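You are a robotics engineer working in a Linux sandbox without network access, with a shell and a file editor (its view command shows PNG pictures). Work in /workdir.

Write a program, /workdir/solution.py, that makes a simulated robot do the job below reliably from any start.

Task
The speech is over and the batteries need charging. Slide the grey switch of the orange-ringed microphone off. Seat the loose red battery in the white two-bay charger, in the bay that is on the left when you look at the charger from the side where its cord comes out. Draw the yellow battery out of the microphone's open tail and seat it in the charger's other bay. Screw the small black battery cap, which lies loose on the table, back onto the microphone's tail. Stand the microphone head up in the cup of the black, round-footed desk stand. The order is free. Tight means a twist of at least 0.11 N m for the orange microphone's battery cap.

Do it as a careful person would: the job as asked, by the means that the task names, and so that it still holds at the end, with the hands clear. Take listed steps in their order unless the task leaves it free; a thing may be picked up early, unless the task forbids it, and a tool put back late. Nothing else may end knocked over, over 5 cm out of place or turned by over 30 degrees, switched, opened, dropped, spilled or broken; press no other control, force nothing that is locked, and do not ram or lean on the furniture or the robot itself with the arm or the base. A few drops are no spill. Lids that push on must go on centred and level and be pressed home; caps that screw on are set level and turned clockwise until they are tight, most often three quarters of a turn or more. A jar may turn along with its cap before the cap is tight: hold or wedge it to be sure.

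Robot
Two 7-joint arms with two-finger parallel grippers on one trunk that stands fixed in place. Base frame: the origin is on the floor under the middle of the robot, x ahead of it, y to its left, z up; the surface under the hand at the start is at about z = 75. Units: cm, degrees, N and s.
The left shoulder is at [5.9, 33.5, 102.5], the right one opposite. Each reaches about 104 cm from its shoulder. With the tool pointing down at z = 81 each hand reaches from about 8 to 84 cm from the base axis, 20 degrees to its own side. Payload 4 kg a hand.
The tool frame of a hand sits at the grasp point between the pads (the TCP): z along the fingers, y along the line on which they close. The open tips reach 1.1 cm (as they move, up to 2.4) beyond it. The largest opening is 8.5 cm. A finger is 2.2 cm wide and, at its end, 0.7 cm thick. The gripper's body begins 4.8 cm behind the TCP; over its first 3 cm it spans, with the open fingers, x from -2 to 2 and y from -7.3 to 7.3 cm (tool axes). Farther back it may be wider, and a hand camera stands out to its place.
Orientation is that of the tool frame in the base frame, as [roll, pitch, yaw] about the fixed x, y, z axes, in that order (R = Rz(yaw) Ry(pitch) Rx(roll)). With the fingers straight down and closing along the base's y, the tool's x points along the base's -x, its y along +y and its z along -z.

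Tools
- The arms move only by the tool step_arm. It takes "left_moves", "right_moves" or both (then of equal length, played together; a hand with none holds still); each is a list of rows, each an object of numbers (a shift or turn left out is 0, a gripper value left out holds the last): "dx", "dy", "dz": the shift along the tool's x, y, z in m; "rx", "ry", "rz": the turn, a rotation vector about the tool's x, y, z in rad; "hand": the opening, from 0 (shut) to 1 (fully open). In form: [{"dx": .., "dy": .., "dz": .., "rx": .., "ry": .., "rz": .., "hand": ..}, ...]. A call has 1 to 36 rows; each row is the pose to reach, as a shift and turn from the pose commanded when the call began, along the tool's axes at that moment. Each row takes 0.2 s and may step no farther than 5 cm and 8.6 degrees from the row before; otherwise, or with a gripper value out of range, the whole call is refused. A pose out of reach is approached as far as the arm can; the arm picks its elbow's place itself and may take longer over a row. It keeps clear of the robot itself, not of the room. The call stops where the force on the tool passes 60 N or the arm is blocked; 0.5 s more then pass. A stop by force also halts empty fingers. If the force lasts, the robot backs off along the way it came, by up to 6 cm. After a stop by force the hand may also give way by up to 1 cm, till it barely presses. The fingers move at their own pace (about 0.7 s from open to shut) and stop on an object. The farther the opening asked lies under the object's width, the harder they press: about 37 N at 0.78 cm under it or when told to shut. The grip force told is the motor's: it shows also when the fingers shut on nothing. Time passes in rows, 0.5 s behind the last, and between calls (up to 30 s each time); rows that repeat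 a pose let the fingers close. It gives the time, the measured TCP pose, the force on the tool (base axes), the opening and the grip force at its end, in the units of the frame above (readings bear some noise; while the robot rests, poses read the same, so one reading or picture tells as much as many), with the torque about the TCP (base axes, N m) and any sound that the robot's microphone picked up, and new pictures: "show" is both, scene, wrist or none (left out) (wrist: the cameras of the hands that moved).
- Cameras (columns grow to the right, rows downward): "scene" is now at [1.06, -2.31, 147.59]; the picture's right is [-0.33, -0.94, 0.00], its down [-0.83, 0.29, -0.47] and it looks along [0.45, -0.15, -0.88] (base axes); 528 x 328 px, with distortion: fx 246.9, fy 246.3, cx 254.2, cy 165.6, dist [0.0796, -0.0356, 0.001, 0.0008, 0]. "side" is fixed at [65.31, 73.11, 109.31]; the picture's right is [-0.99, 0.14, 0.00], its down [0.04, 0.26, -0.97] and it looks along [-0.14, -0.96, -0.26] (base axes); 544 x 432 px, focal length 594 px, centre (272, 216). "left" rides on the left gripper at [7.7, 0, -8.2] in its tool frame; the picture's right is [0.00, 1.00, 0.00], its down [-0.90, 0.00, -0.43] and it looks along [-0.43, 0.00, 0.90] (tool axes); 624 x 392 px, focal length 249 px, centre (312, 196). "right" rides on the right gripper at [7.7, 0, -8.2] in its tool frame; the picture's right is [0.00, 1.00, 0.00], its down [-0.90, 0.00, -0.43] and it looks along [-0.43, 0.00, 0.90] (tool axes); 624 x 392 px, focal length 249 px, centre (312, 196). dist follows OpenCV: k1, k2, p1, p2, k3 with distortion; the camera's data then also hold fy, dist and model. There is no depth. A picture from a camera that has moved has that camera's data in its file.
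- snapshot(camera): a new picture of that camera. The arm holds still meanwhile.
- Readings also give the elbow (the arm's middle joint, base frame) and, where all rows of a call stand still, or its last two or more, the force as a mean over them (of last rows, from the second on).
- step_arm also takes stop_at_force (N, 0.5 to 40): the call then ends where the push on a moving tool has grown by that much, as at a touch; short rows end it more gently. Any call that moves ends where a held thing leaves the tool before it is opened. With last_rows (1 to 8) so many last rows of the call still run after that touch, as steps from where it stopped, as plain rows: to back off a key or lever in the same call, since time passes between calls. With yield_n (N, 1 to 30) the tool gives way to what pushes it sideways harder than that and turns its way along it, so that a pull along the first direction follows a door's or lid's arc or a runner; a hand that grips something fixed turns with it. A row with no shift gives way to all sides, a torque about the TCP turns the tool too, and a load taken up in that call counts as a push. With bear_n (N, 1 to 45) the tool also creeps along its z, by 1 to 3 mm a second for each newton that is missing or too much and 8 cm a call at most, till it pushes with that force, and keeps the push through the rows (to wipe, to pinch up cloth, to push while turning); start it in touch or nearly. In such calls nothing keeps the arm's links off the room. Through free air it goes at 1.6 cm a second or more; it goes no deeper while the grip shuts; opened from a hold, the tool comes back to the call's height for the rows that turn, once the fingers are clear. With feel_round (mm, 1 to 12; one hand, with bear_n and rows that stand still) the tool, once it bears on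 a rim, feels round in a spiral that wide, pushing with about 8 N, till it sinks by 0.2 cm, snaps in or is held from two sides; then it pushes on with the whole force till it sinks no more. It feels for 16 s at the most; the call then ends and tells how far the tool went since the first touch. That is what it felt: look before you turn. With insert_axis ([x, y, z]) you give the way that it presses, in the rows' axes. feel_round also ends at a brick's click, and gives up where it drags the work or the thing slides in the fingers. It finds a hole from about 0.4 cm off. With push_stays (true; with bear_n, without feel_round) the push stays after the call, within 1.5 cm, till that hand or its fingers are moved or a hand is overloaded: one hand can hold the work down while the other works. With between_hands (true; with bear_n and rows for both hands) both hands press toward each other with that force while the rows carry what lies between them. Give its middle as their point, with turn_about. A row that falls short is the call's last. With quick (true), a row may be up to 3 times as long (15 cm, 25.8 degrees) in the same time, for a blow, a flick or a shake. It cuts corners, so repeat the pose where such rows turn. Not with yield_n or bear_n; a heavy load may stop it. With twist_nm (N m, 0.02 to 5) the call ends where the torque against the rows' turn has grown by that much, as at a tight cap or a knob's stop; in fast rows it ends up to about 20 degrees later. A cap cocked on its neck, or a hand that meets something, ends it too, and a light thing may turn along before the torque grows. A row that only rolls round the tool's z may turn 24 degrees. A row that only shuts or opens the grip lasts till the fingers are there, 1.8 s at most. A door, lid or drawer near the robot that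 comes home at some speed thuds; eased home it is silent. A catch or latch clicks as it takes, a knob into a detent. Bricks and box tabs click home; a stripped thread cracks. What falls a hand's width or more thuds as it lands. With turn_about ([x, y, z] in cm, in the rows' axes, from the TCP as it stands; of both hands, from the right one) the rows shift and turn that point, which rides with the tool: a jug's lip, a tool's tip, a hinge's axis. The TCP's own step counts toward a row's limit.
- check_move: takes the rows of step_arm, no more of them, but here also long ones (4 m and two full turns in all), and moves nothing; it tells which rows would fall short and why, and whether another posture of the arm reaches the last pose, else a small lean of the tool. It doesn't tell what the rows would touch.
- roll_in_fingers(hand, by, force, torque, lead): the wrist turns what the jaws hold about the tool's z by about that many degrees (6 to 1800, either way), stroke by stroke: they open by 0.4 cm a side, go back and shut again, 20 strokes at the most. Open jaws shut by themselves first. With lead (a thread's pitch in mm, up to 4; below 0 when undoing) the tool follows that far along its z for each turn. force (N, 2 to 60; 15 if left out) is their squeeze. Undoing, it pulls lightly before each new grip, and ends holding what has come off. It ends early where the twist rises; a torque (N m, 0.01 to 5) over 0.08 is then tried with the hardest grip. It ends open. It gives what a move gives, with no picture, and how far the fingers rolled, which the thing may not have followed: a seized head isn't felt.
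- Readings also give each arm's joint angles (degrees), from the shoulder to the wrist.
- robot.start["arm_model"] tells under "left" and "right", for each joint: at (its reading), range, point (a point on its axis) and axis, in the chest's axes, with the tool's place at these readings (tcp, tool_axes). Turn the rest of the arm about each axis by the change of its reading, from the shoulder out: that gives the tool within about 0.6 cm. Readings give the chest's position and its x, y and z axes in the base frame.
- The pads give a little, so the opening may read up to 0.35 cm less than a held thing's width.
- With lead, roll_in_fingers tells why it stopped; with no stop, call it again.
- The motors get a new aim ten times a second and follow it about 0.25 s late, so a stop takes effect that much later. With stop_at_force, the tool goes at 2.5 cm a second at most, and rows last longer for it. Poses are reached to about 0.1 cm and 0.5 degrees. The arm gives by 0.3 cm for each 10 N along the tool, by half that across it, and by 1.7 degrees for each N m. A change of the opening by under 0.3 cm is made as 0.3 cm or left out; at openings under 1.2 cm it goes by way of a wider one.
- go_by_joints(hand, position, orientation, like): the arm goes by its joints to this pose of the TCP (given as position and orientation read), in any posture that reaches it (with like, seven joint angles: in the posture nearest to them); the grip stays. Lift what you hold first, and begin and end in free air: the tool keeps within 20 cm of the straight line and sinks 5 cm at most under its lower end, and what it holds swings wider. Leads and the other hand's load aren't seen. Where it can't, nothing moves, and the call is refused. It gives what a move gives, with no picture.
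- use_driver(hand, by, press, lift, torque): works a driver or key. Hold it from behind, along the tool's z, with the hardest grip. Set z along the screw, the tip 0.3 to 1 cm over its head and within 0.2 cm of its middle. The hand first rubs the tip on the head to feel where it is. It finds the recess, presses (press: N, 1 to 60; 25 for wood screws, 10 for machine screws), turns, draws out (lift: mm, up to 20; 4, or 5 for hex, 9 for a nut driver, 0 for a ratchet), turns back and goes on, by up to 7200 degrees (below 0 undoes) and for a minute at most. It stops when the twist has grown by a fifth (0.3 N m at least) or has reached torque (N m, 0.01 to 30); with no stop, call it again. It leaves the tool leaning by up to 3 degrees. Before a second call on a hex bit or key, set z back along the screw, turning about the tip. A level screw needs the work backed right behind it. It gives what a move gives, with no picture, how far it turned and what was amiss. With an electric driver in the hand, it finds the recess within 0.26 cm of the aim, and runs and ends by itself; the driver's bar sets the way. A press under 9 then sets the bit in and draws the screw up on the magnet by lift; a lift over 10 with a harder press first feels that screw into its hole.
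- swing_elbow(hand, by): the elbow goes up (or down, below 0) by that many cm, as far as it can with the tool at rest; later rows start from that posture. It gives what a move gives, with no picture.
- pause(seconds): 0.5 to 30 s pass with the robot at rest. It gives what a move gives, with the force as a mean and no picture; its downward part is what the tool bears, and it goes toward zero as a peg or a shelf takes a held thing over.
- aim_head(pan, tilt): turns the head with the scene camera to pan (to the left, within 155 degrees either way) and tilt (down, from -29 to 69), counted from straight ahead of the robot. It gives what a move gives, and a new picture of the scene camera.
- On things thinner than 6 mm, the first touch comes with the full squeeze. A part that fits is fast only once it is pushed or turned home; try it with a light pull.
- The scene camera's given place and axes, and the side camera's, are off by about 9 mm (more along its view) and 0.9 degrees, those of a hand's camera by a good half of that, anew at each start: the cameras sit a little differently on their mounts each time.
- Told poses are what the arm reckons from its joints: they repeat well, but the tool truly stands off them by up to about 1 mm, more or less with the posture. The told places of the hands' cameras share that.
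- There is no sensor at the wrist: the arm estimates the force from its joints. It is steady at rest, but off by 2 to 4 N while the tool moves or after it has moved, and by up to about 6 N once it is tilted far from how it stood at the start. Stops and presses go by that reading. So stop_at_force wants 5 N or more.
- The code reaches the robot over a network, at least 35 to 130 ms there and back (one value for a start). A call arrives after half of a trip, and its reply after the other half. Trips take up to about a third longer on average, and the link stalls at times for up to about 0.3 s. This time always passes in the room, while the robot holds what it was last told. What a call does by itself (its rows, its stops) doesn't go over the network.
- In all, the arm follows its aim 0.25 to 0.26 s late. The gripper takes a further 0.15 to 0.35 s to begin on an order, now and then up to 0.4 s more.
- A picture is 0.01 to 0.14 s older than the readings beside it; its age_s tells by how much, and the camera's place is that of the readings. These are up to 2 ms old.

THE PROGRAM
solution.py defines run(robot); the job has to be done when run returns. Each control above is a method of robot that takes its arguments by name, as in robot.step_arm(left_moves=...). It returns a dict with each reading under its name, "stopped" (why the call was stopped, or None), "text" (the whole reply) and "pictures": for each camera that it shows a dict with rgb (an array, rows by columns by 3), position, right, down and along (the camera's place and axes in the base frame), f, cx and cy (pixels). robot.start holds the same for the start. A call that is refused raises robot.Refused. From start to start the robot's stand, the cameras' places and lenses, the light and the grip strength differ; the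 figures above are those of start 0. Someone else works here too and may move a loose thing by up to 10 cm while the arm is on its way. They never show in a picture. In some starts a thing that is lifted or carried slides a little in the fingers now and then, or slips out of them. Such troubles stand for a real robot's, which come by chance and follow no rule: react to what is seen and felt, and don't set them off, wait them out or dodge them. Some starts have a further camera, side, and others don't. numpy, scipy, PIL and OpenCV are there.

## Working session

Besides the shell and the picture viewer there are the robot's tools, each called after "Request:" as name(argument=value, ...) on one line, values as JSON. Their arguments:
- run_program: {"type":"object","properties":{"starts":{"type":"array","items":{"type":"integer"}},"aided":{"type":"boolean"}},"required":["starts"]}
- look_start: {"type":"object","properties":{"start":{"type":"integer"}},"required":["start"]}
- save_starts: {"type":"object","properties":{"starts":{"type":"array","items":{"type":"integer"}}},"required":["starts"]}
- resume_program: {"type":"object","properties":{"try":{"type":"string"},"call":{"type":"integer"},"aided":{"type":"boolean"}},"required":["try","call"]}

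Start 0 reads:
clock: 0.0
left_position: [41.88, 18.97, 107.27]
left_orientation: [180.0, 0.0, 179.9]
left_wrist_force: [0.0, 0.0, 0.0]
left_ft_torque: [0.0, 0.0, 0.0]
left_grip_width: 8.51
left_gripper_force: 0.0
left_joint angles: [-8.5, 13.7, -38.0, 89.0, 8.5, 80.2, 150.0]
left_elbow: [15.41, 35.1, 143.48]
right_position: [50.68, -19.55, 105.0]
right_orientation: [-180.0, 0.0, -180.0]
right_wrist_force: [0.0, 0.0, 0.0]
right_ft_torque: [0.0, 0.0, 0.0]
right_grip_width: 8.51
right_gripper_force: 0.1
right_joint angles: [-12.5, 29.3, -49.0, 77.0, 21.9, 83.3, 144.7]
right_elbow: [25.49, -38.09, 139.39]
chest position: [-0.01, 0.0, 102.47]
chest axes: [[1.0, -0.0004, 0.0], [0.0004, 1.0, 0.0], [0.0, 0.0, 1.0]]
head pan, tilt: [-19.1, 61.9]
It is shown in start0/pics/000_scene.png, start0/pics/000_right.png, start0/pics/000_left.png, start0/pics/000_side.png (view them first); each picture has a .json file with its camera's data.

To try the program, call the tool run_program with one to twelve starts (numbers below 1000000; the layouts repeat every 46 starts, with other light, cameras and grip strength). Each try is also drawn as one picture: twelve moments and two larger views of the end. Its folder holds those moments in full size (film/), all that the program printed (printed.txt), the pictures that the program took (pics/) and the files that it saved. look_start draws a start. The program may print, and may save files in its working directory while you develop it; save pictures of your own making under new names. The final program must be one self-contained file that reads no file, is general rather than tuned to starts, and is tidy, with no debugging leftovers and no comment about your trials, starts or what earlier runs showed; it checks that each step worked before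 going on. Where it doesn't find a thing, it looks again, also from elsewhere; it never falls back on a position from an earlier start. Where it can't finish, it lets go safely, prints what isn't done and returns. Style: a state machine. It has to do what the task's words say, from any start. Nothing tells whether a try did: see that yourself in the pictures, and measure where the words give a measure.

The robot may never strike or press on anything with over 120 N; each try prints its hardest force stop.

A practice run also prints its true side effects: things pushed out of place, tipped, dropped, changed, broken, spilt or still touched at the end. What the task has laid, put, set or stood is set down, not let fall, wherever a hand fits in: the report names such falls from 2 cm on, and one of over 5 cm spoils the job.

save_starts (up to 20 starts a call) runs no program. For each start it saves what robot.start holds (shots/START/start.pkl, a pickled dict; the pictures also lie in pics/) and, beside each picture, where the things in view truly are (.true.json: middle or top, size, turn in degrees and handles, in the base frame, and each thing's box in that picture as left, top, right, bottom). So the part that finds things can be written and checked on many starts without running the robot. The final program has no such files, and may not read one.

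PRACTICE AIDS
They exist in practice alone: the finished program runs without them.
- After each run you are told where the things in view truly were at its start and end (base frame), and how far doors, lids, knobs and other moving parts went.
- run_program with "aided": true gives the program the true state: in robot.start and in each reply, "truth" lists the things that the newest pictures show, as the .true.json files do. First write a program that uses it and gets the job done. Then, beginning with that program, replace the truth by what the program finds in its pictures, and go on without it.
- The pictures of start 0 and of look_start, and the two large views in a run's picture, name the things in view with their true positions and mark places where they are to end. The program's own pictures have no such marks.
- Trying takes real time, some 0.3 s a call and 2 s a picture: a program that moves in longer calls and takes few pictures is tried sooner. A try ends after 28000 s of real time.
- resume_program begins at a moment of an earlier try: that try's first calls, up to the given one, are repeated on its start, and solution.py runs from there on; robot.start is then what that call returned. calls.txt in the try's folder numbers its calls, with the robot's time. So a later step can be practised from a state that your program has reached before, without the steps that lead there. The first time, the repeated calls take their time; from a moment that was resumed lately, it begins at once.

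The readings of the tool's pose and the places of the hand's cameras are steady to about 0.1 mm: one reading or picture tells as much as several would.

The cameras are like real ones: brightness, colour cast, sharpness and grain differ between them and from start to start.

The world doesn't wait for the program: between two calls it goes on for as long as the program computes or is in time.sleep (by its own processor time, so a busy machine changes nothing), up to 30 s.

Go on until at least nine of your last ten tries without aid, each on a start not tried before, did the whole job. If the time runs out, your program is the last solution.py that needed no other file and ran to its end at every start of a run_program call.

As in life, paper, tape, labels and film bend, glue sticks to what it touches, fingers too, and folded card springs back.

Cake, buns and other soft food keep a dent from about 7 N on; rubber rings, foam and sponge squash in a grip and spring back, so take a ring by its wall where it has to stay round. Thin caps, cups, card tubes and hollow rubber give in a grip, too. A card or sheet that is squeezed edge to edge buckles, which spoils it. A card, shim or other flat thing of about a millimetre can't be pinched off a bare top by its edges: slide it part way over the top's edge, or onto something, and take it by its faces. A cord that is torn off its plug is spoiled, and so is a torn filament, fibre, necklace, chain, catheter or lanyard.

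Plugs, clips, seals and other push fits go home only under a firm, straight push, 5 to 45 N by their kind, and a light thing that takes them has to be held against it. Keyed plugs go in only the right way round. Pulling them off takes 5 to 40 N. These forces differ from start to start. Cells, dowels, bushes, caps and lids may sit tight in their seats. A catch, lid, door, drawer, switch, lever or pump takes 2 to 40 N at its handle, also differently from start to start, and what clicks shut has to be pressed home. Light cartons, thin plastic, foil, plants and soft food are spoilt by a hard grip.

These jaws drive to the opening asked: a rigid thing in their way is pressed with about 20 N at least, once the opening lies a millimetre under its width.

```bash
cd /workdir; ls -laR . | head -100; cat start0/pics/*.json; nproc; free -g; python3 --version
```

```text
.:
total 16
drwxr-xr-x  4 agent agent 4096 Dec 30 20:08 .
drwxr-xr-x 22 root  root  4096 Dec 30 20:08 ..
drwxr-xr-x  2 agent agent 4096 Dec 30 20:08 pics
drwxr-xr-x  3 agent agent 4096 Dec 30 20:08 start0

./pics:
total 8
drwxr-xr-x 2 agent agent 4096 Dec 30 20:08 .
drwxr-xr-x 4 agent agent 4096 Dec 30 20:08 ..

./start0:
total 12
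drwxr-xr-x 3 agent agent 4096 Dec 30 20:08 .
drwxr-xr-x 4 agent agent 4096 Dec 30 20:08 ..
drwxr-xr-x 2 agent agent 4096 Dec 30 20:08 pics

./start0/pics:
total 1388
drwxr-xr-x 2 agent agent   4096 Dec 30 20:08 .
drwxr-xr-x 3 agent agent   4096 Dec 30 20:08 ..
-rw-r--r-- 1 agent agent    193 Jan  1  1970 000_left.json
-rw-r--r-- 1 agent agent 386323 Jan  1  1970 000_left.png
-rw-r--r-- 1 agent agent    194 Jan  1  1970 000_right.json
-rw-r--r-- 1 agent agent 349094 Jan  1  1970 000_right.png
-rw-r--r-- 1 agent agent    272 Jan  1  1970 000_scene.json
-rw-r--r-- 1 agent agent 285354 Jan  1  1970 000_scene.png
-rw-r--r-- 1 agent agent    196 Jan  1  1970 000_side.json
-rw-r--r-- 1 agent agent 368469 Jan  1  1970 000_side.png
{"position": [34.2, 18.98, 115.49], "right": [0.0009, 1.0, 0.0001], "down": [0.9024, -0.0008, 0.4309], "along": [0.4309, -0.0004, -0.9024], "f": 249.3, "cx": 312.0, "cy": 196.0, "age_s": 0.036}{"position": [43.04, -19.65, 113.16], "right": [-0.0004, 1.0, 0.0003], "down": [0.9021, 0.0002, 0.4317], "along": [0.4317, 0.0005, -0.9021], "f": 249.3, "cx": 312.0, "cy": 196.0, "age_s": 0.021}{"position": [1.06, -2.31, 147.59], "right": [-0.3281, -0.9446, 0.0], "down": [-0.8332, 0.2894, -0.4712], "along": [0.4451, -0.1546, -0.882], "f": 246.9, "cx": 254.2, "cy": 165.6, "fy": 246.3, "dist": [0.0796, -0.0356, 0.001, 0.0008, 0], "model": "radial", "age_s": 0.033}{"position": [65.31, 73.11, 109.31], "right": [-0.9898, 0.1426, 0.0], "down": [0.0372, 0.2584, -0.9653], "along": [-0.1376, -0.9555, -0.2611], "f": 593.5, "cx": 272.0, "cy": 216.0, "age_s": 0.042}2
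               total        used        free      shared  buff/cache   available
Mem:               3           0           3           0           0           3
Swap:              0           0           0
Python 3.13.15
```

View /workdir/start0/pics/000_scene.png

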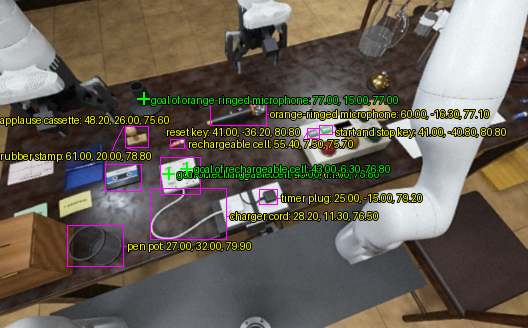

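View /workdir/start0/pics/000_right.png

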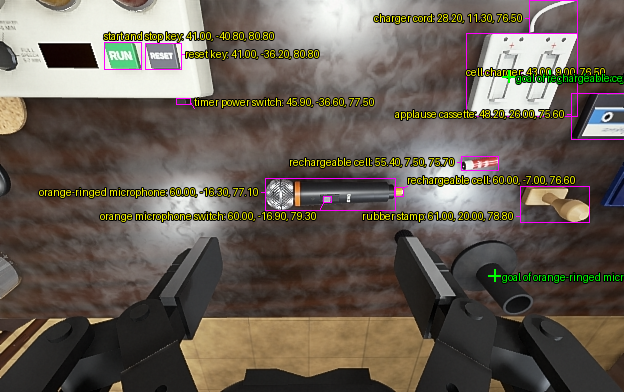

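View /workdir/start0/pics/000_left.png

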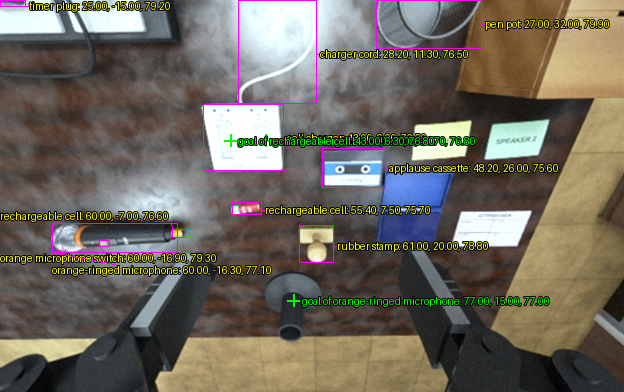

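View /workdir/start0/pics/000_side.png

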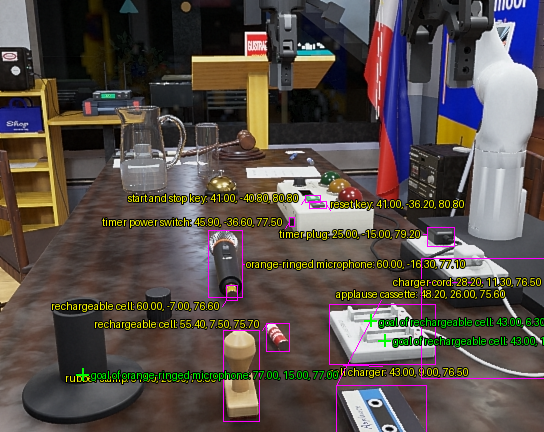

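Request:
save_starts(starts=[0,1,2,3,4,5,6,7,8,9,10,11,12,13,14,15,16,17,18,19])

```text
shots/0: start.pkl, pics/000_scene.true.json, pics/000_right.true.json, pics/000_left.true.json, pics/000_side.true.json
shots/1: start.pkl, pics/000_scene.true.json, pics/000_right.true.json, pics/000_left.true.json, pics/000_side.true.json
shots/2: start.pkl, pics/000_scene.true.json, pics/000_right.true.json, pics/000_left.true.json, pics/000_side.true.json
shots/3: start.pkl, pics/000_scene.true.json, pics/000_right.true.json, pics/000_left.true.json, pics/000_side.true.json
shots/4: start.pkl, pics/000_scene.true.json, pics/000_right.true.json, pics/000_left.true.json, pics/000_side.true.json
shots/5: start.pkl, pics/000_scene.true.json, pics/000_right.true.json, pics/000_left.true.json, pics/000_side.true.json
shots/6: start.pkl, pics/000_scene.true.json, pics/000_right.true.json, pics/000_left.true.json, pics/000_side.true.json
shots/7: start.pkl, pics/000_scene.true.json, pics/000_right.true.json, pics/000_left.true.json, pics/000_side.true.json
shots/8: start.pkl, pics/000_scene.true.json, pics/000_right.true.json, pics/000_left.true.json, pics/000_side.true.json
shots/9: start.pkl, pics/000_scene.true.json, pics/000_right.true.json, pics/000_left.true.json, pics/000_side.true.json
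shots/10: start.pkl, pics/000_scene.true.json, pics/000_right.true.json, pics/000_left.true.json, pics/000_side.true.json
shots/11: start.pkl, pics/000_scene.true.json, pics/000_right.true.json, pics/000_left.true.json, pics/000_side.true.json
shots/12: start.pkl, pics/000_scene.true.json, pics/000_right.true.json, pics/000_left.true.json, pics/000_side.true.json
shots/13: start.pkl, pics/000_scene.true.json, pics/000_right.true.json, pics/000_left.true.json, pics/000_side.true.json
shots/14: start.pkl, pics/000_scene.true.json, pics/000_right.true.json, pics/000_left.true.json, pics/000_side.true.json
shots/15: start.pkl, pics/000_scene.true.json, pics/000_right.true.json, pics/000_left.true.json, pics/000_side.true.json
shots/16: start.pkl, pics/000_scene.true.json, pics/000_right.true.json, pics/000_left.true.json, pics/000_side.true.json
shots/17: start.pkl, pics/000_scene.true.json, pics/000_right.true.json, pics/000_left.true.json, pics/000_side.true.json
shots/18: start.pkl, pics/000_scene.true.json, pics/000_right.true.json, pics/000_left.true.json, pics/000_side.true.json
shots/19: start.pkl, pics/000_scene.true.json, pics/000_right.true.json, pics/000_left.true.json, pics/000_side.true.json
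```

```bash
cd /workdir; ls -R shots | head -40; cat shots/0/pics/*right*.true.json; pip list 2>/dev/null
```

```text
shots:
0
1
10
11
12
13
14
15
16
17
18
19
2
3
4
5
6
7
8
9

shots/0:
pics
start.pkl

shots/0/pics:
000_left.json
000_left.png
000_left.true.json
000_right.json
000_right.png
000_right.true.json
000_scene.json
000_scene.png
000_scene.true.json
000_side.json
000_side.png
000_side.true.json

{"time_s": 0.0, "things": [{"name": "orange microphone switch", "centre": [60.0, -16.9, 79.3], "handles": [[60.0, -16.9, 79.3]], "moves": "slides", "axis": [0.0, -1.0, 0.05], "now": 1.0, "shut_open": [0.0, 1.0], "box": [323, 196, 331, 202]}, {"name": "rechargeable cell", "centre": [55.4, 7.5, 75.7], "size": [1.4, 1.4, 5.0], "yaw": -170.0, "tilt": 90, "foot_top_z": [74.9, 76.5], "box": [461, 156, 498, 170]}, {"name": "right charger bay", "top": [43.0, 11.7, 76.8], "size": [1.7, 5.2], "yaw": 90.0}, {"name": "rechargeable cell", "centre": [60.0, -7.0, 76.6], "size": [1.4, 1.4, 5.0], "yaw": -90.0, "tilt": 87, "foot_top_z": [75.7, 77.4], "box": [394, 187, 403, 196]}, {"name": "left charger bay", "top": [43.0, 6.3, 76.8], "size": [1.7, 5.2], "yaw": 90.0}, {"name": "orange-ringed microphone", "centre": [60.0, -16.3, 77.1], "size": [5.0, 5.0, 20.5], "yaw": -90.0, "tilt": 93, "foot_top_z": [74.1, 80.1], "box": [265, 178, 395, 210]}, {"name": "cup of the desk stand", "top": [77.0, 15.0, 77.0], "size": [3.9, 3.9], "yaw": 180.0}, {"name": "reset key", "centre": [41.0, -36.2, 80.8], "handles": [[41.0, -36.2, 81.2]], "moves": "slides", "axis": [0.0, 0.0, -1.0], "now": -0.0, "shut_open": [0.0, 0.2], "box": [145, 43, 181, 69]}, {"name": "timer power switch", "centre": [45.9, -36.6, 77.5], "handles": [[46.0, -36.6, 77.5]], "moves": "slides", "axis": [0.0, 1.0, 0.0], "now": 0.0, "shut_open":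 [0.0, 1.2], "box": [176, 98, 190, 104]}, {"name": "cell charger", "centre": [43.0, 9.0, 76.5], "size": [11.0, 10.0, 3.1], "yaw": 90.0, "tilt": 0, "foot_top_z": [75.0, 78.1], "box": [466, 33, 577, 116]}, {"name": "applause cassette", "centre": [48.2, 26.0, 75.6], "size": [10.0, 1.2, 6.4], "yaw": -90.0, "tilt": 90, "foot_top_z": [75.0, 76.2], "box": [571, 93, 624, 139]}, {"name": "start and stop key", "centre": [41.0, -40.8, 80.8], "handles": [[41.0, -40.8, 81.2]], "moves": "slides", "axis": [0.0, 0.0, -1.0], "now": -0.0, "shut_open": [0.0, 0.2], "box": [104, 42, 141, 69]}, {"name": "pen pot", "centre": [27.0, 32.0, 79.9], "size": [8.0, 8.0, 9.8], "yaw": 180.0, "tilt": 0, "foot_top_z": [75.0, 84.8]}, {"name": "charger cord", "centre": [28.2, 11.3, 76.5], "corners": [[25.0, -2.0, 80.3], [37.8, 9.0, 75.9], [29.0, 19.9, 75.2], [24.0, 14.4, 75.2]], "top_z": 81.1, "box": [529, 0, 577, 33]}, {"name": "rubber stamp", "centre": [61.0, 20.0, 78.8], "size": [6.2, 3.0, 7.7], "yaw": -90.0, "tilt": 0, "foot_top_z": [75.0, 82.7], "handles": [[61.0, 20.0, 81.1]], "box": [520, 186, 589, 222]}, {"name": "timer plug", "centre": [25.0, -15.0, 79.2], "size": [3.4, 3.6, 4.3], "yaw": 180.0, "tilt": 0, "foot_top_z": [77.0, 81.3]}]}
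```

Request:
save_starts(starts=[20,21,22,23,24,25,26,27,28,29,30,31,32,33,34,35,36,37,38,39])

```text
shots/20: start.pkl, pics/000_scene.true.json, pics/000_right.true.json, pics/000_left.true.json, pics/000_side.true.json
shots/21: start.pkl, pics/000_scene.true.json, pics/000_right.true.json, pics/000_left.true.json, pics/000_side.true.json
shots/22: start.pkl, pics/000_scene.true.json, pics/000_right.true.json, pics/000_left.true.json, pics/000_side.true.json
shots/23: start.pkl, pics/000_scene.true.json, pics/000_right.true.json, pics/000_left.true.json, pics/000_side.true.json
shots/24: start.pkl, pics/000_scene.true.json, pics/000_right.true.json, pics/000_left.true.json, pics/000_side.true.json
shots/25: start.pkl, pics/000_scene.true.json, pics/000_right.true.json, pics/000_left.true.json, pics/000_side.true.json
shots/26: start.pkl, pics/000_scene.true.json, pics/000_right.true.json, pics/000_left.true.json, pics/000_side.true.json
shots/27: start.pkl, pics/000_scene.true.json, pics/000_right.true.json, pics/000_left.true.json, pics/000_side.true.json
shots/28: start.pkl, pics/000_scene.true.json, pics/000_right.true.json, pics/000_left.true.json, pics/000_side.true.json
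shots/29: start.pkl, pics/000_scene.true.json, pics/000_right.true.json, pics/000_left.true.json, pics/000_side.true.json
shots/30: start.pkl, pics/000_scene.true.json, pics/000_right.true.json, pics/000_left.true.json, pics/000_side.true.json
shots/31: start.pkl, pics/000_scene.true.json, pics/000_right.true.json, pics/000_left.true.json, pics/000_side.true.json
shots/32: start.pkl, pics/000_scene.true.json, pics/000_right.true.json, pics/000_left.true.json, pics/000_side.true.json
shots/33: start.pkl, pics/000_scene.true.json, pics/000_right.true.json, pics/000_left.true.json, pics/000_side.true.json
shots/34: start.pkl, pics/000_scene.true.json, pics/000_right.true.json, pics/000_left.true.json, pics/000_side.true.json
shots/35: start.pkl, pics/000_scene.true.json, pics/000_right.true.json, pics/000_left.true.json, pics/000_side.true.json
shots/36: start.pkl, pics/000_scene.true.json, pics/000_right.true.json, pics/000_left.true.json, pics/000_side.true.json
shots/37: start.pkl, pics/000_scene.true.json, pics/000_right.true.json, pics/000_left.true.json, pics/000_side.true.json
shots/38: start.pkl, pics/000_scene.true.json, pics/000_right.true.json, pics/000_left.true.json, pics/000_side.true.json
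shots/39: start.pkl, pics/000_scene.true.json, pics/000_right.true.json, pics/000_left.true.json, pics/000_side.true.json
```

Request:
save_starts(starts=[40,41,42,43,44,45,46,47,48,49,50,51,52,53,54,55,56,57,58,59])

```text
shots/40: start.pkl, pics/000_scene.true.json, pics/000_right.true.json, pics/000_left.true.json, pics/000_side.true.json
shots/41: start.pkl, pics/000_scene.true.json, pics/000_right.true.json, pics/000_left.true.json, pics/000_side.true.json
shots/42: start.pkl, pics/000_scene.true.json, pics/000_right.true.json, pics/000_left.true.json, pics/000_side.true.json
shots/43: start.pkl, pics/000_scene.true.json, pics/000_right.true.json, pics/000_left.true.json, pics/000_side.true.json
shots/44: start.pkl, pics/000_scene.true.json, pics/000_right.true.json, pics/000_left.true.json, pics/000_side.true.json
shots/45: start.pkl, pics/000_scene.true.json, pics/000_right.true.json, pics/000_left.true.json, pics/000_side.true.json
shots/46: start.pkl, pics/000_scene.true.json, pics/000_right.true.json, pics/000_left.true.json, pics/000_side.true.json
shots/47: start.pkl, pics/000_scene.true.json, pics/000_right.true.json, pics/000_left.true.json, pics/000_side.true.json
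shots/48: start.pkl, pics/000_scene.true.json, pics/000_right.true.json, pics/000_left.true.json, pics/000_side.true.json
shots/49: start.pkl, pics/000_scene.true.json, pics/000_right.true.json, pics/000_left.true.json, pics/000_side.true.json
shots/50: start.pkl, pics/000_scene.true.json, pics/000_right.true.json, pics/000_left.true.json, pics/000_side.true.json
shots/51: start.pkl, pics/000_scene.true.json, pics/000_right.true.json, pics/000_left.true.json, pics/000_side.true.json
shots/52: start.pkl, pics/000_scene.true.json, pics/000_right.true.json, pics/000_left.true.json, pics/000_side.true.json
shots/53: start.pkl, pics/000_scene.true.json, pics/000_right.true.json, pics/000_left.true.json, pics/000_side.true.json
shots/54: start.pkl, pics/000_scene.true.json, pics/000_right.true.json, pics/000_left.true.json, pics/000_side.true.json
shots/55: start.pkl, pics/000_scene.true.json, pics/000_right.true.json, pics/000_left.true.json, pics/000_side.true.json
shots/56: start.pkl, pics/000_scene.true.json, pics/000_right.true.json, pics/000_left.true.json, pics/000_side.true.json
shots/57: start.pkl, pics/000_scene.true.json, pics/000_right.true.json, pics/000_left.true.json, pics/000_side.true.json
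shots/58: start.pkl, pics/000_scene.true.json, pics/000_right.true.json, pics/000_left.true.json, pics/000_side.true.json
shots/59: start.pkl, pics/000_scene.true.json, pics/000_right.true.json, pics/000_left.true.json, pics/000_side.true.json
```

```bash
cd /workdir; python3 -c "
import pickle,numpy as np,scipy,cv2,PIL
print(np.__version__,scipy.__version__,cv2.__version__,PIL.__version__)
s=pickle.load(open('shots/0/start.pkl','rb'))
for k,v in s.items():
    if k=='pictures':
        for c,p in v.items(): print(c,{a:(b.shape if a=='rgb' else b) for a,b in p.items()})
    else: print(k,':',v)
"; cat shots/0/pics/000_scene.true.json; echo; cat shots/0/pics/000_side.true.json; python3 -c "import matplotlib"; python3 -c "import mujoco"; python3 -c "import torch"; which gcc g++
```

```text
2.3.5 1.16.1 4.12.0 12.3.0
stopped : None
text : clock: 0.0
left_position: [41.88, 18.97, 107.27]
left_orientation: [180.0, 0.0, 179.9]
left_wrist_force: [0.0, 0.0, 0.0]
left_ft_torque: [0.0, 0.0, 0.0]
left_grip_width: 8.51
left_gripper_force: 0.0
left_joint angles: [-8.5, 13.7, -38.0, 89.0, 8.5, 80.2, 150.0]
left_elbow: [15.41, 35.1, 143.48]
right_position: [50.68, -19.55, 105.0]
right_orientation: [-180.0, 0.0, -180.0]
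right_wrist_force: [0.0, 0.0, 0.0]
right_ft_torque: [0.0, 0.0, 0.0]
right_grip_width: 8.51
right_gripper_force: 0.1
right_joint angles: [-12.5, 29.3, -49.0, 77.0, 21.9, 83.3, 144.7]
right_elbow: [25.49, -38.09, 139.39]
chest position: [-0.01, 0.0, 102.47]
chest axes: [[1.0, -0.0004, 0.0], [0.0004, 1.0, 0.0], [0.0, 0.0, 1.0]]
head pan, tilt: [-19.1, 61.9]
clock : 0.0
left_position : [41.88, 18.97, 107.27]
left_orientation : [180.0, 0.0, 179.9]
left_wrist_force : [0.0, 0.0, 0.0]
left_ft_torque : [0.0, 0.0, 0.0]
left_grip_width : 8.51
left_gripper_force : 0.0
left_joint angles : [-8.5, 13.7, -38.0, 89.0, 8.5, 80.2, 150.0]
left_elbow : [15.41, 35.1, 143.48]
right_position : [50.68, -19.55, 105.0]
right_orientation : [-180.0, 0.0, -180.0]
right_wrist_force : [0.0, 0.0, 0.0]
right_ft_torque : [0.0, 0.0, 0.0]
right_grip_width : 8.51
right_gripper_force : 0.1
right_joint angles : [-12.5, 29.3, -49.0, 77.0, 21.9, 83.3, 144.7]
right_elbow : [25.49, -38.09, 139.39]
chest position : [-0.01, 0.0, 102.47]
chest axes : [[1.0, -0.0004, 0.0], [0.0004, 1.0, 0.0], [0.0, 0.0, 1.0]]
head pan, tilt : [-19.1, 61.9]
scene {'position': array([  1.06,  -2.31, 147.59]), 'right': array([-0.3281, -0.9446,  0.    ]), 'down': array([-0.8332,  0.2894, -0.4712]), 'along': array([ 0.4451, -0.1546, -0.882 ]), 'f': 246.9, 'cx': 254.2, 'cy': 165.6, 'fy': 246.3, 'dist': array([ 0.0796, -0.0356,  0.001 ,  0.0008,  0.    ]), 'model': 'radial', 'age_s': 0.033, 'rgb': (328, 528, 3)}
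right {'position': array([ 43.04, -19.65, 113.16]), 'right': array([-4.e-04,  1.e+00,  3.e-04]), 'down': array([9.021e-01, 2.000e-04, 4.317e-01]), 'along': array([ 4.317e-01,  5.000e-04, -9.021e-01]), 'f': 249.3, 'cx': 312.0, 'cy': 196.0, 'age_s': 0.021, 'rgb': (392, 624, 3)}
left {'position': array([ 34.2 ,  18.98, 115.49]), 'right': array([9.e-04, 1.e+00, 1.e-04]), 'down': array([ 9.024e-01, -8.000e-04,  4.309e-01]), 'along': array([ 4.309e-01, -4.000e-04, -9.024e-01]), 'f': 249.3, 'cx': 312.0, 'cy': 196.0, 'age_s': 0.036, 'rgb': (392, 624, 3)}
side {'position': array([ 65.31,  73.11, 109.31]), 'right': array([-0.9898,  0.1426,  0.    ]), 'down': array([ 0.0372,  0.2584, -0.9653]), 'along': array([-0.1376, -0.9555, -0.2611]), 'f': 593.5, 'cx': 272.0, 'cy': 216.0, 'age_s': 0.042, 'rgb': (432, 544, 3)}
arm_model : {'left': {'at': [-8.54, 13.7, -37.97, 89.0, 8.49, 80.25, 149.96], 'range': [[-175.0, 175.0], [-126.0, 126.0], [-175.0, 175.0], [2.0, 145.0], [-175.0, 175.0], [-117.0, 117.0], [-175.0, 175.0]], 'point': [[6.0, 33.0, -12.84], [5.92, 33.53, 0.0], [10.75, 34.9, 20.44], [15.38, 35.09, 40.97], [32.85, 24.24, 37.53], [41.87, 18.99, 35.73], [41.86, 18.97, 18.98]], 'axis': [[0.0, 0.0, -1.0], [-0.1485, 0.9889, 0.0], [0.2342, 0.0352, 0.9715], [0.4741, 0.8683, -0.1457], [0.8527, -0.4941, -0.1697], [0.5013, 0.8653, -0.0003], [-0.0004, 0.0, -1.0]], 'slides': [False, False, False, False, False, False, False], 'tcp': [41.85, 18.97, 4.78], 'tool_axes': [[-1.0, 0.0009, 0.0004], [0.0009, 1.0, 0.0], [-0.0004, 0.0, -1.0]]}, 'right': {'at': [-12.48, 29.35, -49.03, 77.0, 21.87, 83.26, 144.68], 'range': [[-175.0, 175.0], [-126.0, 126.0], [-175.0, 175.0], [2.0, 145.0], [-175.0, 175.0], [-117.0, 117.0], [-175.0, 175.0]], 'point': [[6.0, -33.0, -12.84], [5.88, -33.52, 0.0], [15.81, -36.38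, 18.34], [25.56, -38.11, 36.91], [42.13, -25.64, 34.71], [50.71, -19.54, 33.47], [50.7, -19.52, 16.72]], 'axis': [[0.0, 0.0, 1.0], [0.2161, 0.9764, 0.0], [-0.4785, 0.1059, -0.8717], [-0.5009, 0.7824, 0.3701], [-0.8104, -0.5741, 0.117], [-0.5781, 0.816, 0.0001], [-0.0003, -0.0003, 1.0]], 'slides': [False, False, False, False, False, False, False], 'tcp': [50.71, -19.52, 2.52], 'tool_axes': [[-1.0, 0.0001, -0.0003], [0.0001, 1.0, 0.0003], [0.0003, 0.0003, -1.0]]}}
{"time_s": 0.0, "things": [{"name": "orange microphone switch", "centre": [60.0, -16.9, 79.3], "handles": [[60.0, -16.9, 79.3]], "moves": "slides", "axis": [0.0, -1.0, 0.05], "now": 1.0, "shut_open": [0.0, 1.0]}, {"name": "rechargeable cell", "centre": [55.4, 7.5, 75.7], "size": [1.4, 1.4, 5.0], "yaw": -170.0, "tilt": 90, "foot_top_z": [74.9, 76.5], "box": [170, 139, 184, 148]}, {"name": "right charger bay", "top": [43.0, 11.7, 76.8], "size": [1.7, 5.2], "yaw": 90.0}, {"name": "rechargeable cell", "centre": [60.0, -7.0, 76.6], "size": [1.4, 1.4, 5.0], "yaw": -90.0, "tilt": 87, "foot_top_z": [75.7, 77.4]}, {"name": "left charger bay", "top": [43.0, 6.3, 76.8], "size": [1.7, 5.2], "yaw": 90.0}, {"name": "orange-ringed microphone", "centre": [60.0, -16.3, 77.1], "size": [5.0, 5.0, 20.5], "yaw": -90.0, "tilt": 93, "foot_top_z": [74.1, 80.1], "box": [210, 101, 266, 125]}, {"name": "cup of the desk stand", "top": [77.0, 15.0, 77.0], "size": [3.9, 3.9], "yaw": 180.0}, {"name": "reset key", "centre": [41.0, -36.2, 80.8], "handles": [[41.0, -36.2, 81.2]], "moves": "slides", "axis": [0.0, 0.0, -1.0], "now": -0.0, "shut_open": [0.0, 0.2], "box": [307, 128, 319, 138]}, {"name": "timer power switch", "centre": [45.9, -36.6, 77.5], "handles": [[46.0, -36.6, 77.5]], "moves": "slides", "axis": [0.0, 1.0, 0.0], "now": 0.0, "shut_open":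 [0.0, 1.2]}, {"name": "cell charger", "centre": [43.0, 9.0, 76.5], "size": [11.0, 10.0, 3.1], "yaw": 90.0, "tilt": 0, "foot_top_z": [75.0, 78.1], "box": [160, 157, 200, 194]}, {"name": "applause cassette", "centre": [48.2, 26.0, 75.6], "size": [10.0, 1.2, 6.4], "yaw": -90.0, "tilt": 90, "foot_top_z": [75.0, 76.2], "box": [105, 164, 141, 191]}, {"name": "start and stop key", "centre": [41.0, -40.8, 80.8], "handles": [[41.0, -40.8, 81.2]], "moves": "slides", "axis": [0.0, 0.0, -1.0], "now": -0.0, "shut_open": [0.0, 0.2], "box": [319, 125, 332, 134]}, {"name": "pen pot", "centre": [27.0, 32.0, 79.9], "size": [8.0, 8.0, 9.8], "yaw": 180.0, "tilt": 0, "foot_top_z": [75.0, 84.8], "box": [67, 225, 123, 266]}, {"name": "charger cord", "centre": [28.2, 11.3, 76.5], "corners": [[25.0, -2.0, 80.3], [37.8, 9.0, 75.9], [29.0, 19.9, 75.2], [24.0, 14.4, 75.2]], "top_z": 81.1, "box": [150, 188, 226, 239]}, {"name": "rubber stamp", "centre": [61.0, 20.0, 78.8], "size": [6.2, 3.0, 7.7], "yaw": -90.0, "tilt": 0, "foot_top_z": [75.0, 82.7], "handles": [[61.0, 20.0, 81.1]], "box": [125, 126, 148, 147]}, {"name": "timer plug", "centre": [25.0, -15.0, 79.2], "size": [3.4, 3.6, 4.3], "yaw": 180.0, "tilt": 0, "foot_top_z": [77.0, 81.3], "box": [259, 189, 277, 204]}]}
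{"time_s": 0.0, "things": [{"name": "orange microphone switch", "centre": [60.0, -16.9, 79.3], "handles": [[60.0, -16.9, 79.3]], "moves": "slides", "axis": [0.0, -1.0, 0.05], "now": 1.0, "shut_open": [0.0, 1.0]}, {"name": "rechargeable cell", "centre": [55.4, 7.5, 75.7], "size": [1.4, 1.4, 5.0], "yaw": -170.0, "tilt": 90, "foot_top_z": [74.9, 76.5], "box": [266, 323, 289, 351]}, {"name": "right charger bay", "top": [43.0, 11.7, 76.8], "size": [1.7, 5.2], "yaw": 90.0}, {"name": "rechargeable cell", "centre": [60.0, -7.0, 76.6], "size": [1.4, 1.4, 5.0], "yaw": -90.0, "tilt": 87, "foot_top_z": [75.7, 77.4], "box": [226, 285, 237, 300]}, {"name": "left charger bay", "top": [43.0, 6.3, 76.8], "size": [1.7, 5.2], "yaw": 90.0}, {"name": "orange-ringed microphone", "centre": [60.0, -16.3, 77.1], "size": [5.0, 5.0, 20.5], "yaw": -90.0, "tilt": 93, "foot_top_z": [74.1, 80.1], "box": [208, 230, 242, 297]}, {"name": "cup of the desk stand", "top": [77.0, 15.0, 77.0], "size": [3.9, 3.9], "yaw": 180.0}, {"name": "reset key", "centre": [41.0, -36.2, 80.8], "handles": [[41.0, -36.2, 81.2]], "moves": "slides", "axis": [0.0, 0.0, -1.0], "now": -0.0, "shut_open": [0.0, 0.2], "box": [309, 201, 326, 208]}, {"name": "timer power switch", "centre": [45.9, -36.6, 77.5], "handles": [[46.0, -36.6, 77.5]], "moves": "slides", "axis": [0.0, 1.0, 0.0], "now": 0.0, "shut_open": [0.0, 1.2], "box": [289, 217, 294, 226]}, {"name": "cell charger", "centre": [43.0, 9.0, 76.5], "size": [11.0, 10.0, 3.1], "yaw": 90.0, "tilt": 0, "foot_top_z": [75.0, 78.1], "box": [329, 304, 435, 364]}, {"name": "applause cassette", "centre": [48.2, 26.0, 75.6], "size": [10.0, 1.2, 6.4], "yaw": -90.0, "tilt": 90, "foot_top_z": [75.0, 76.2], "box": [336, 385, 426, 432]}, {"name": "start and stop key", "centre": [41.0, -40.8, 80.8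], "handles": [[41.0, -40.8, 81.2]], "moves": "slides", "axis": [0.0, 0.0, -1.0], "now": -0.0, "shut_open": [0.0, 0.2], "box": [305, 195, 320, 202]}, {"name": "pen pot", "centre": [27.0, 32.0, 79.9], "size": [8.0, 8.0, 9.8], "yaw": 180.0, "tilt": 0, "foot_top_z": [75.0, 84.8]}, {"name": "charger cord", "centre": [28.2, 11.3, 76.5], "corners": [[25.0, -2.0, 80.3], [37.8, 9.0, 75.9], [29.0, 19.9, 75.2], [24.0, 14.4, 75.2]], "top_z": 81.1, "box": [421, 258, 544, 378]}, {"name": "rubber stamp", "centre": [61.0, 20.0, 78.8], "size": [6.2, 3.0, 7.7], "yaw": -90.0, "tilt": 0, "foot_top_z": [75.0, 82.7], "handles": [[61.0, 20.0, 81.1]], "box": [223, 330, 259, 421]}, {"name": "timer plug", "centre": [25.0, -15.0, 79.2], "size": [3.4, 3.6, 4.3], "yaw": 180.0, "tilt": 0, "foot_top_z": [77.0, 81.3], "box": [427, 227, 454, 246]}]}Traceback (most recent call last):
  File "<string>", line 1, in <module>
    import matplotlib
ModuleNotFoundError: No module named 'matplotlib'
Traceback (most recent call last):
  File "<string>", line 1, in <module>
    import torch
ModuleNotFoundError: No module named 'torch'
which: no gcc in (/usr/local/sbin:/usr/local/bin:/usr/sbin:/usr/bin:/sbin:/bin)
which: no g++ in (/usr/local/sbin:/usr/local/bin:/usr/sbin:/usr/bin:/sbin:/bin)
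```

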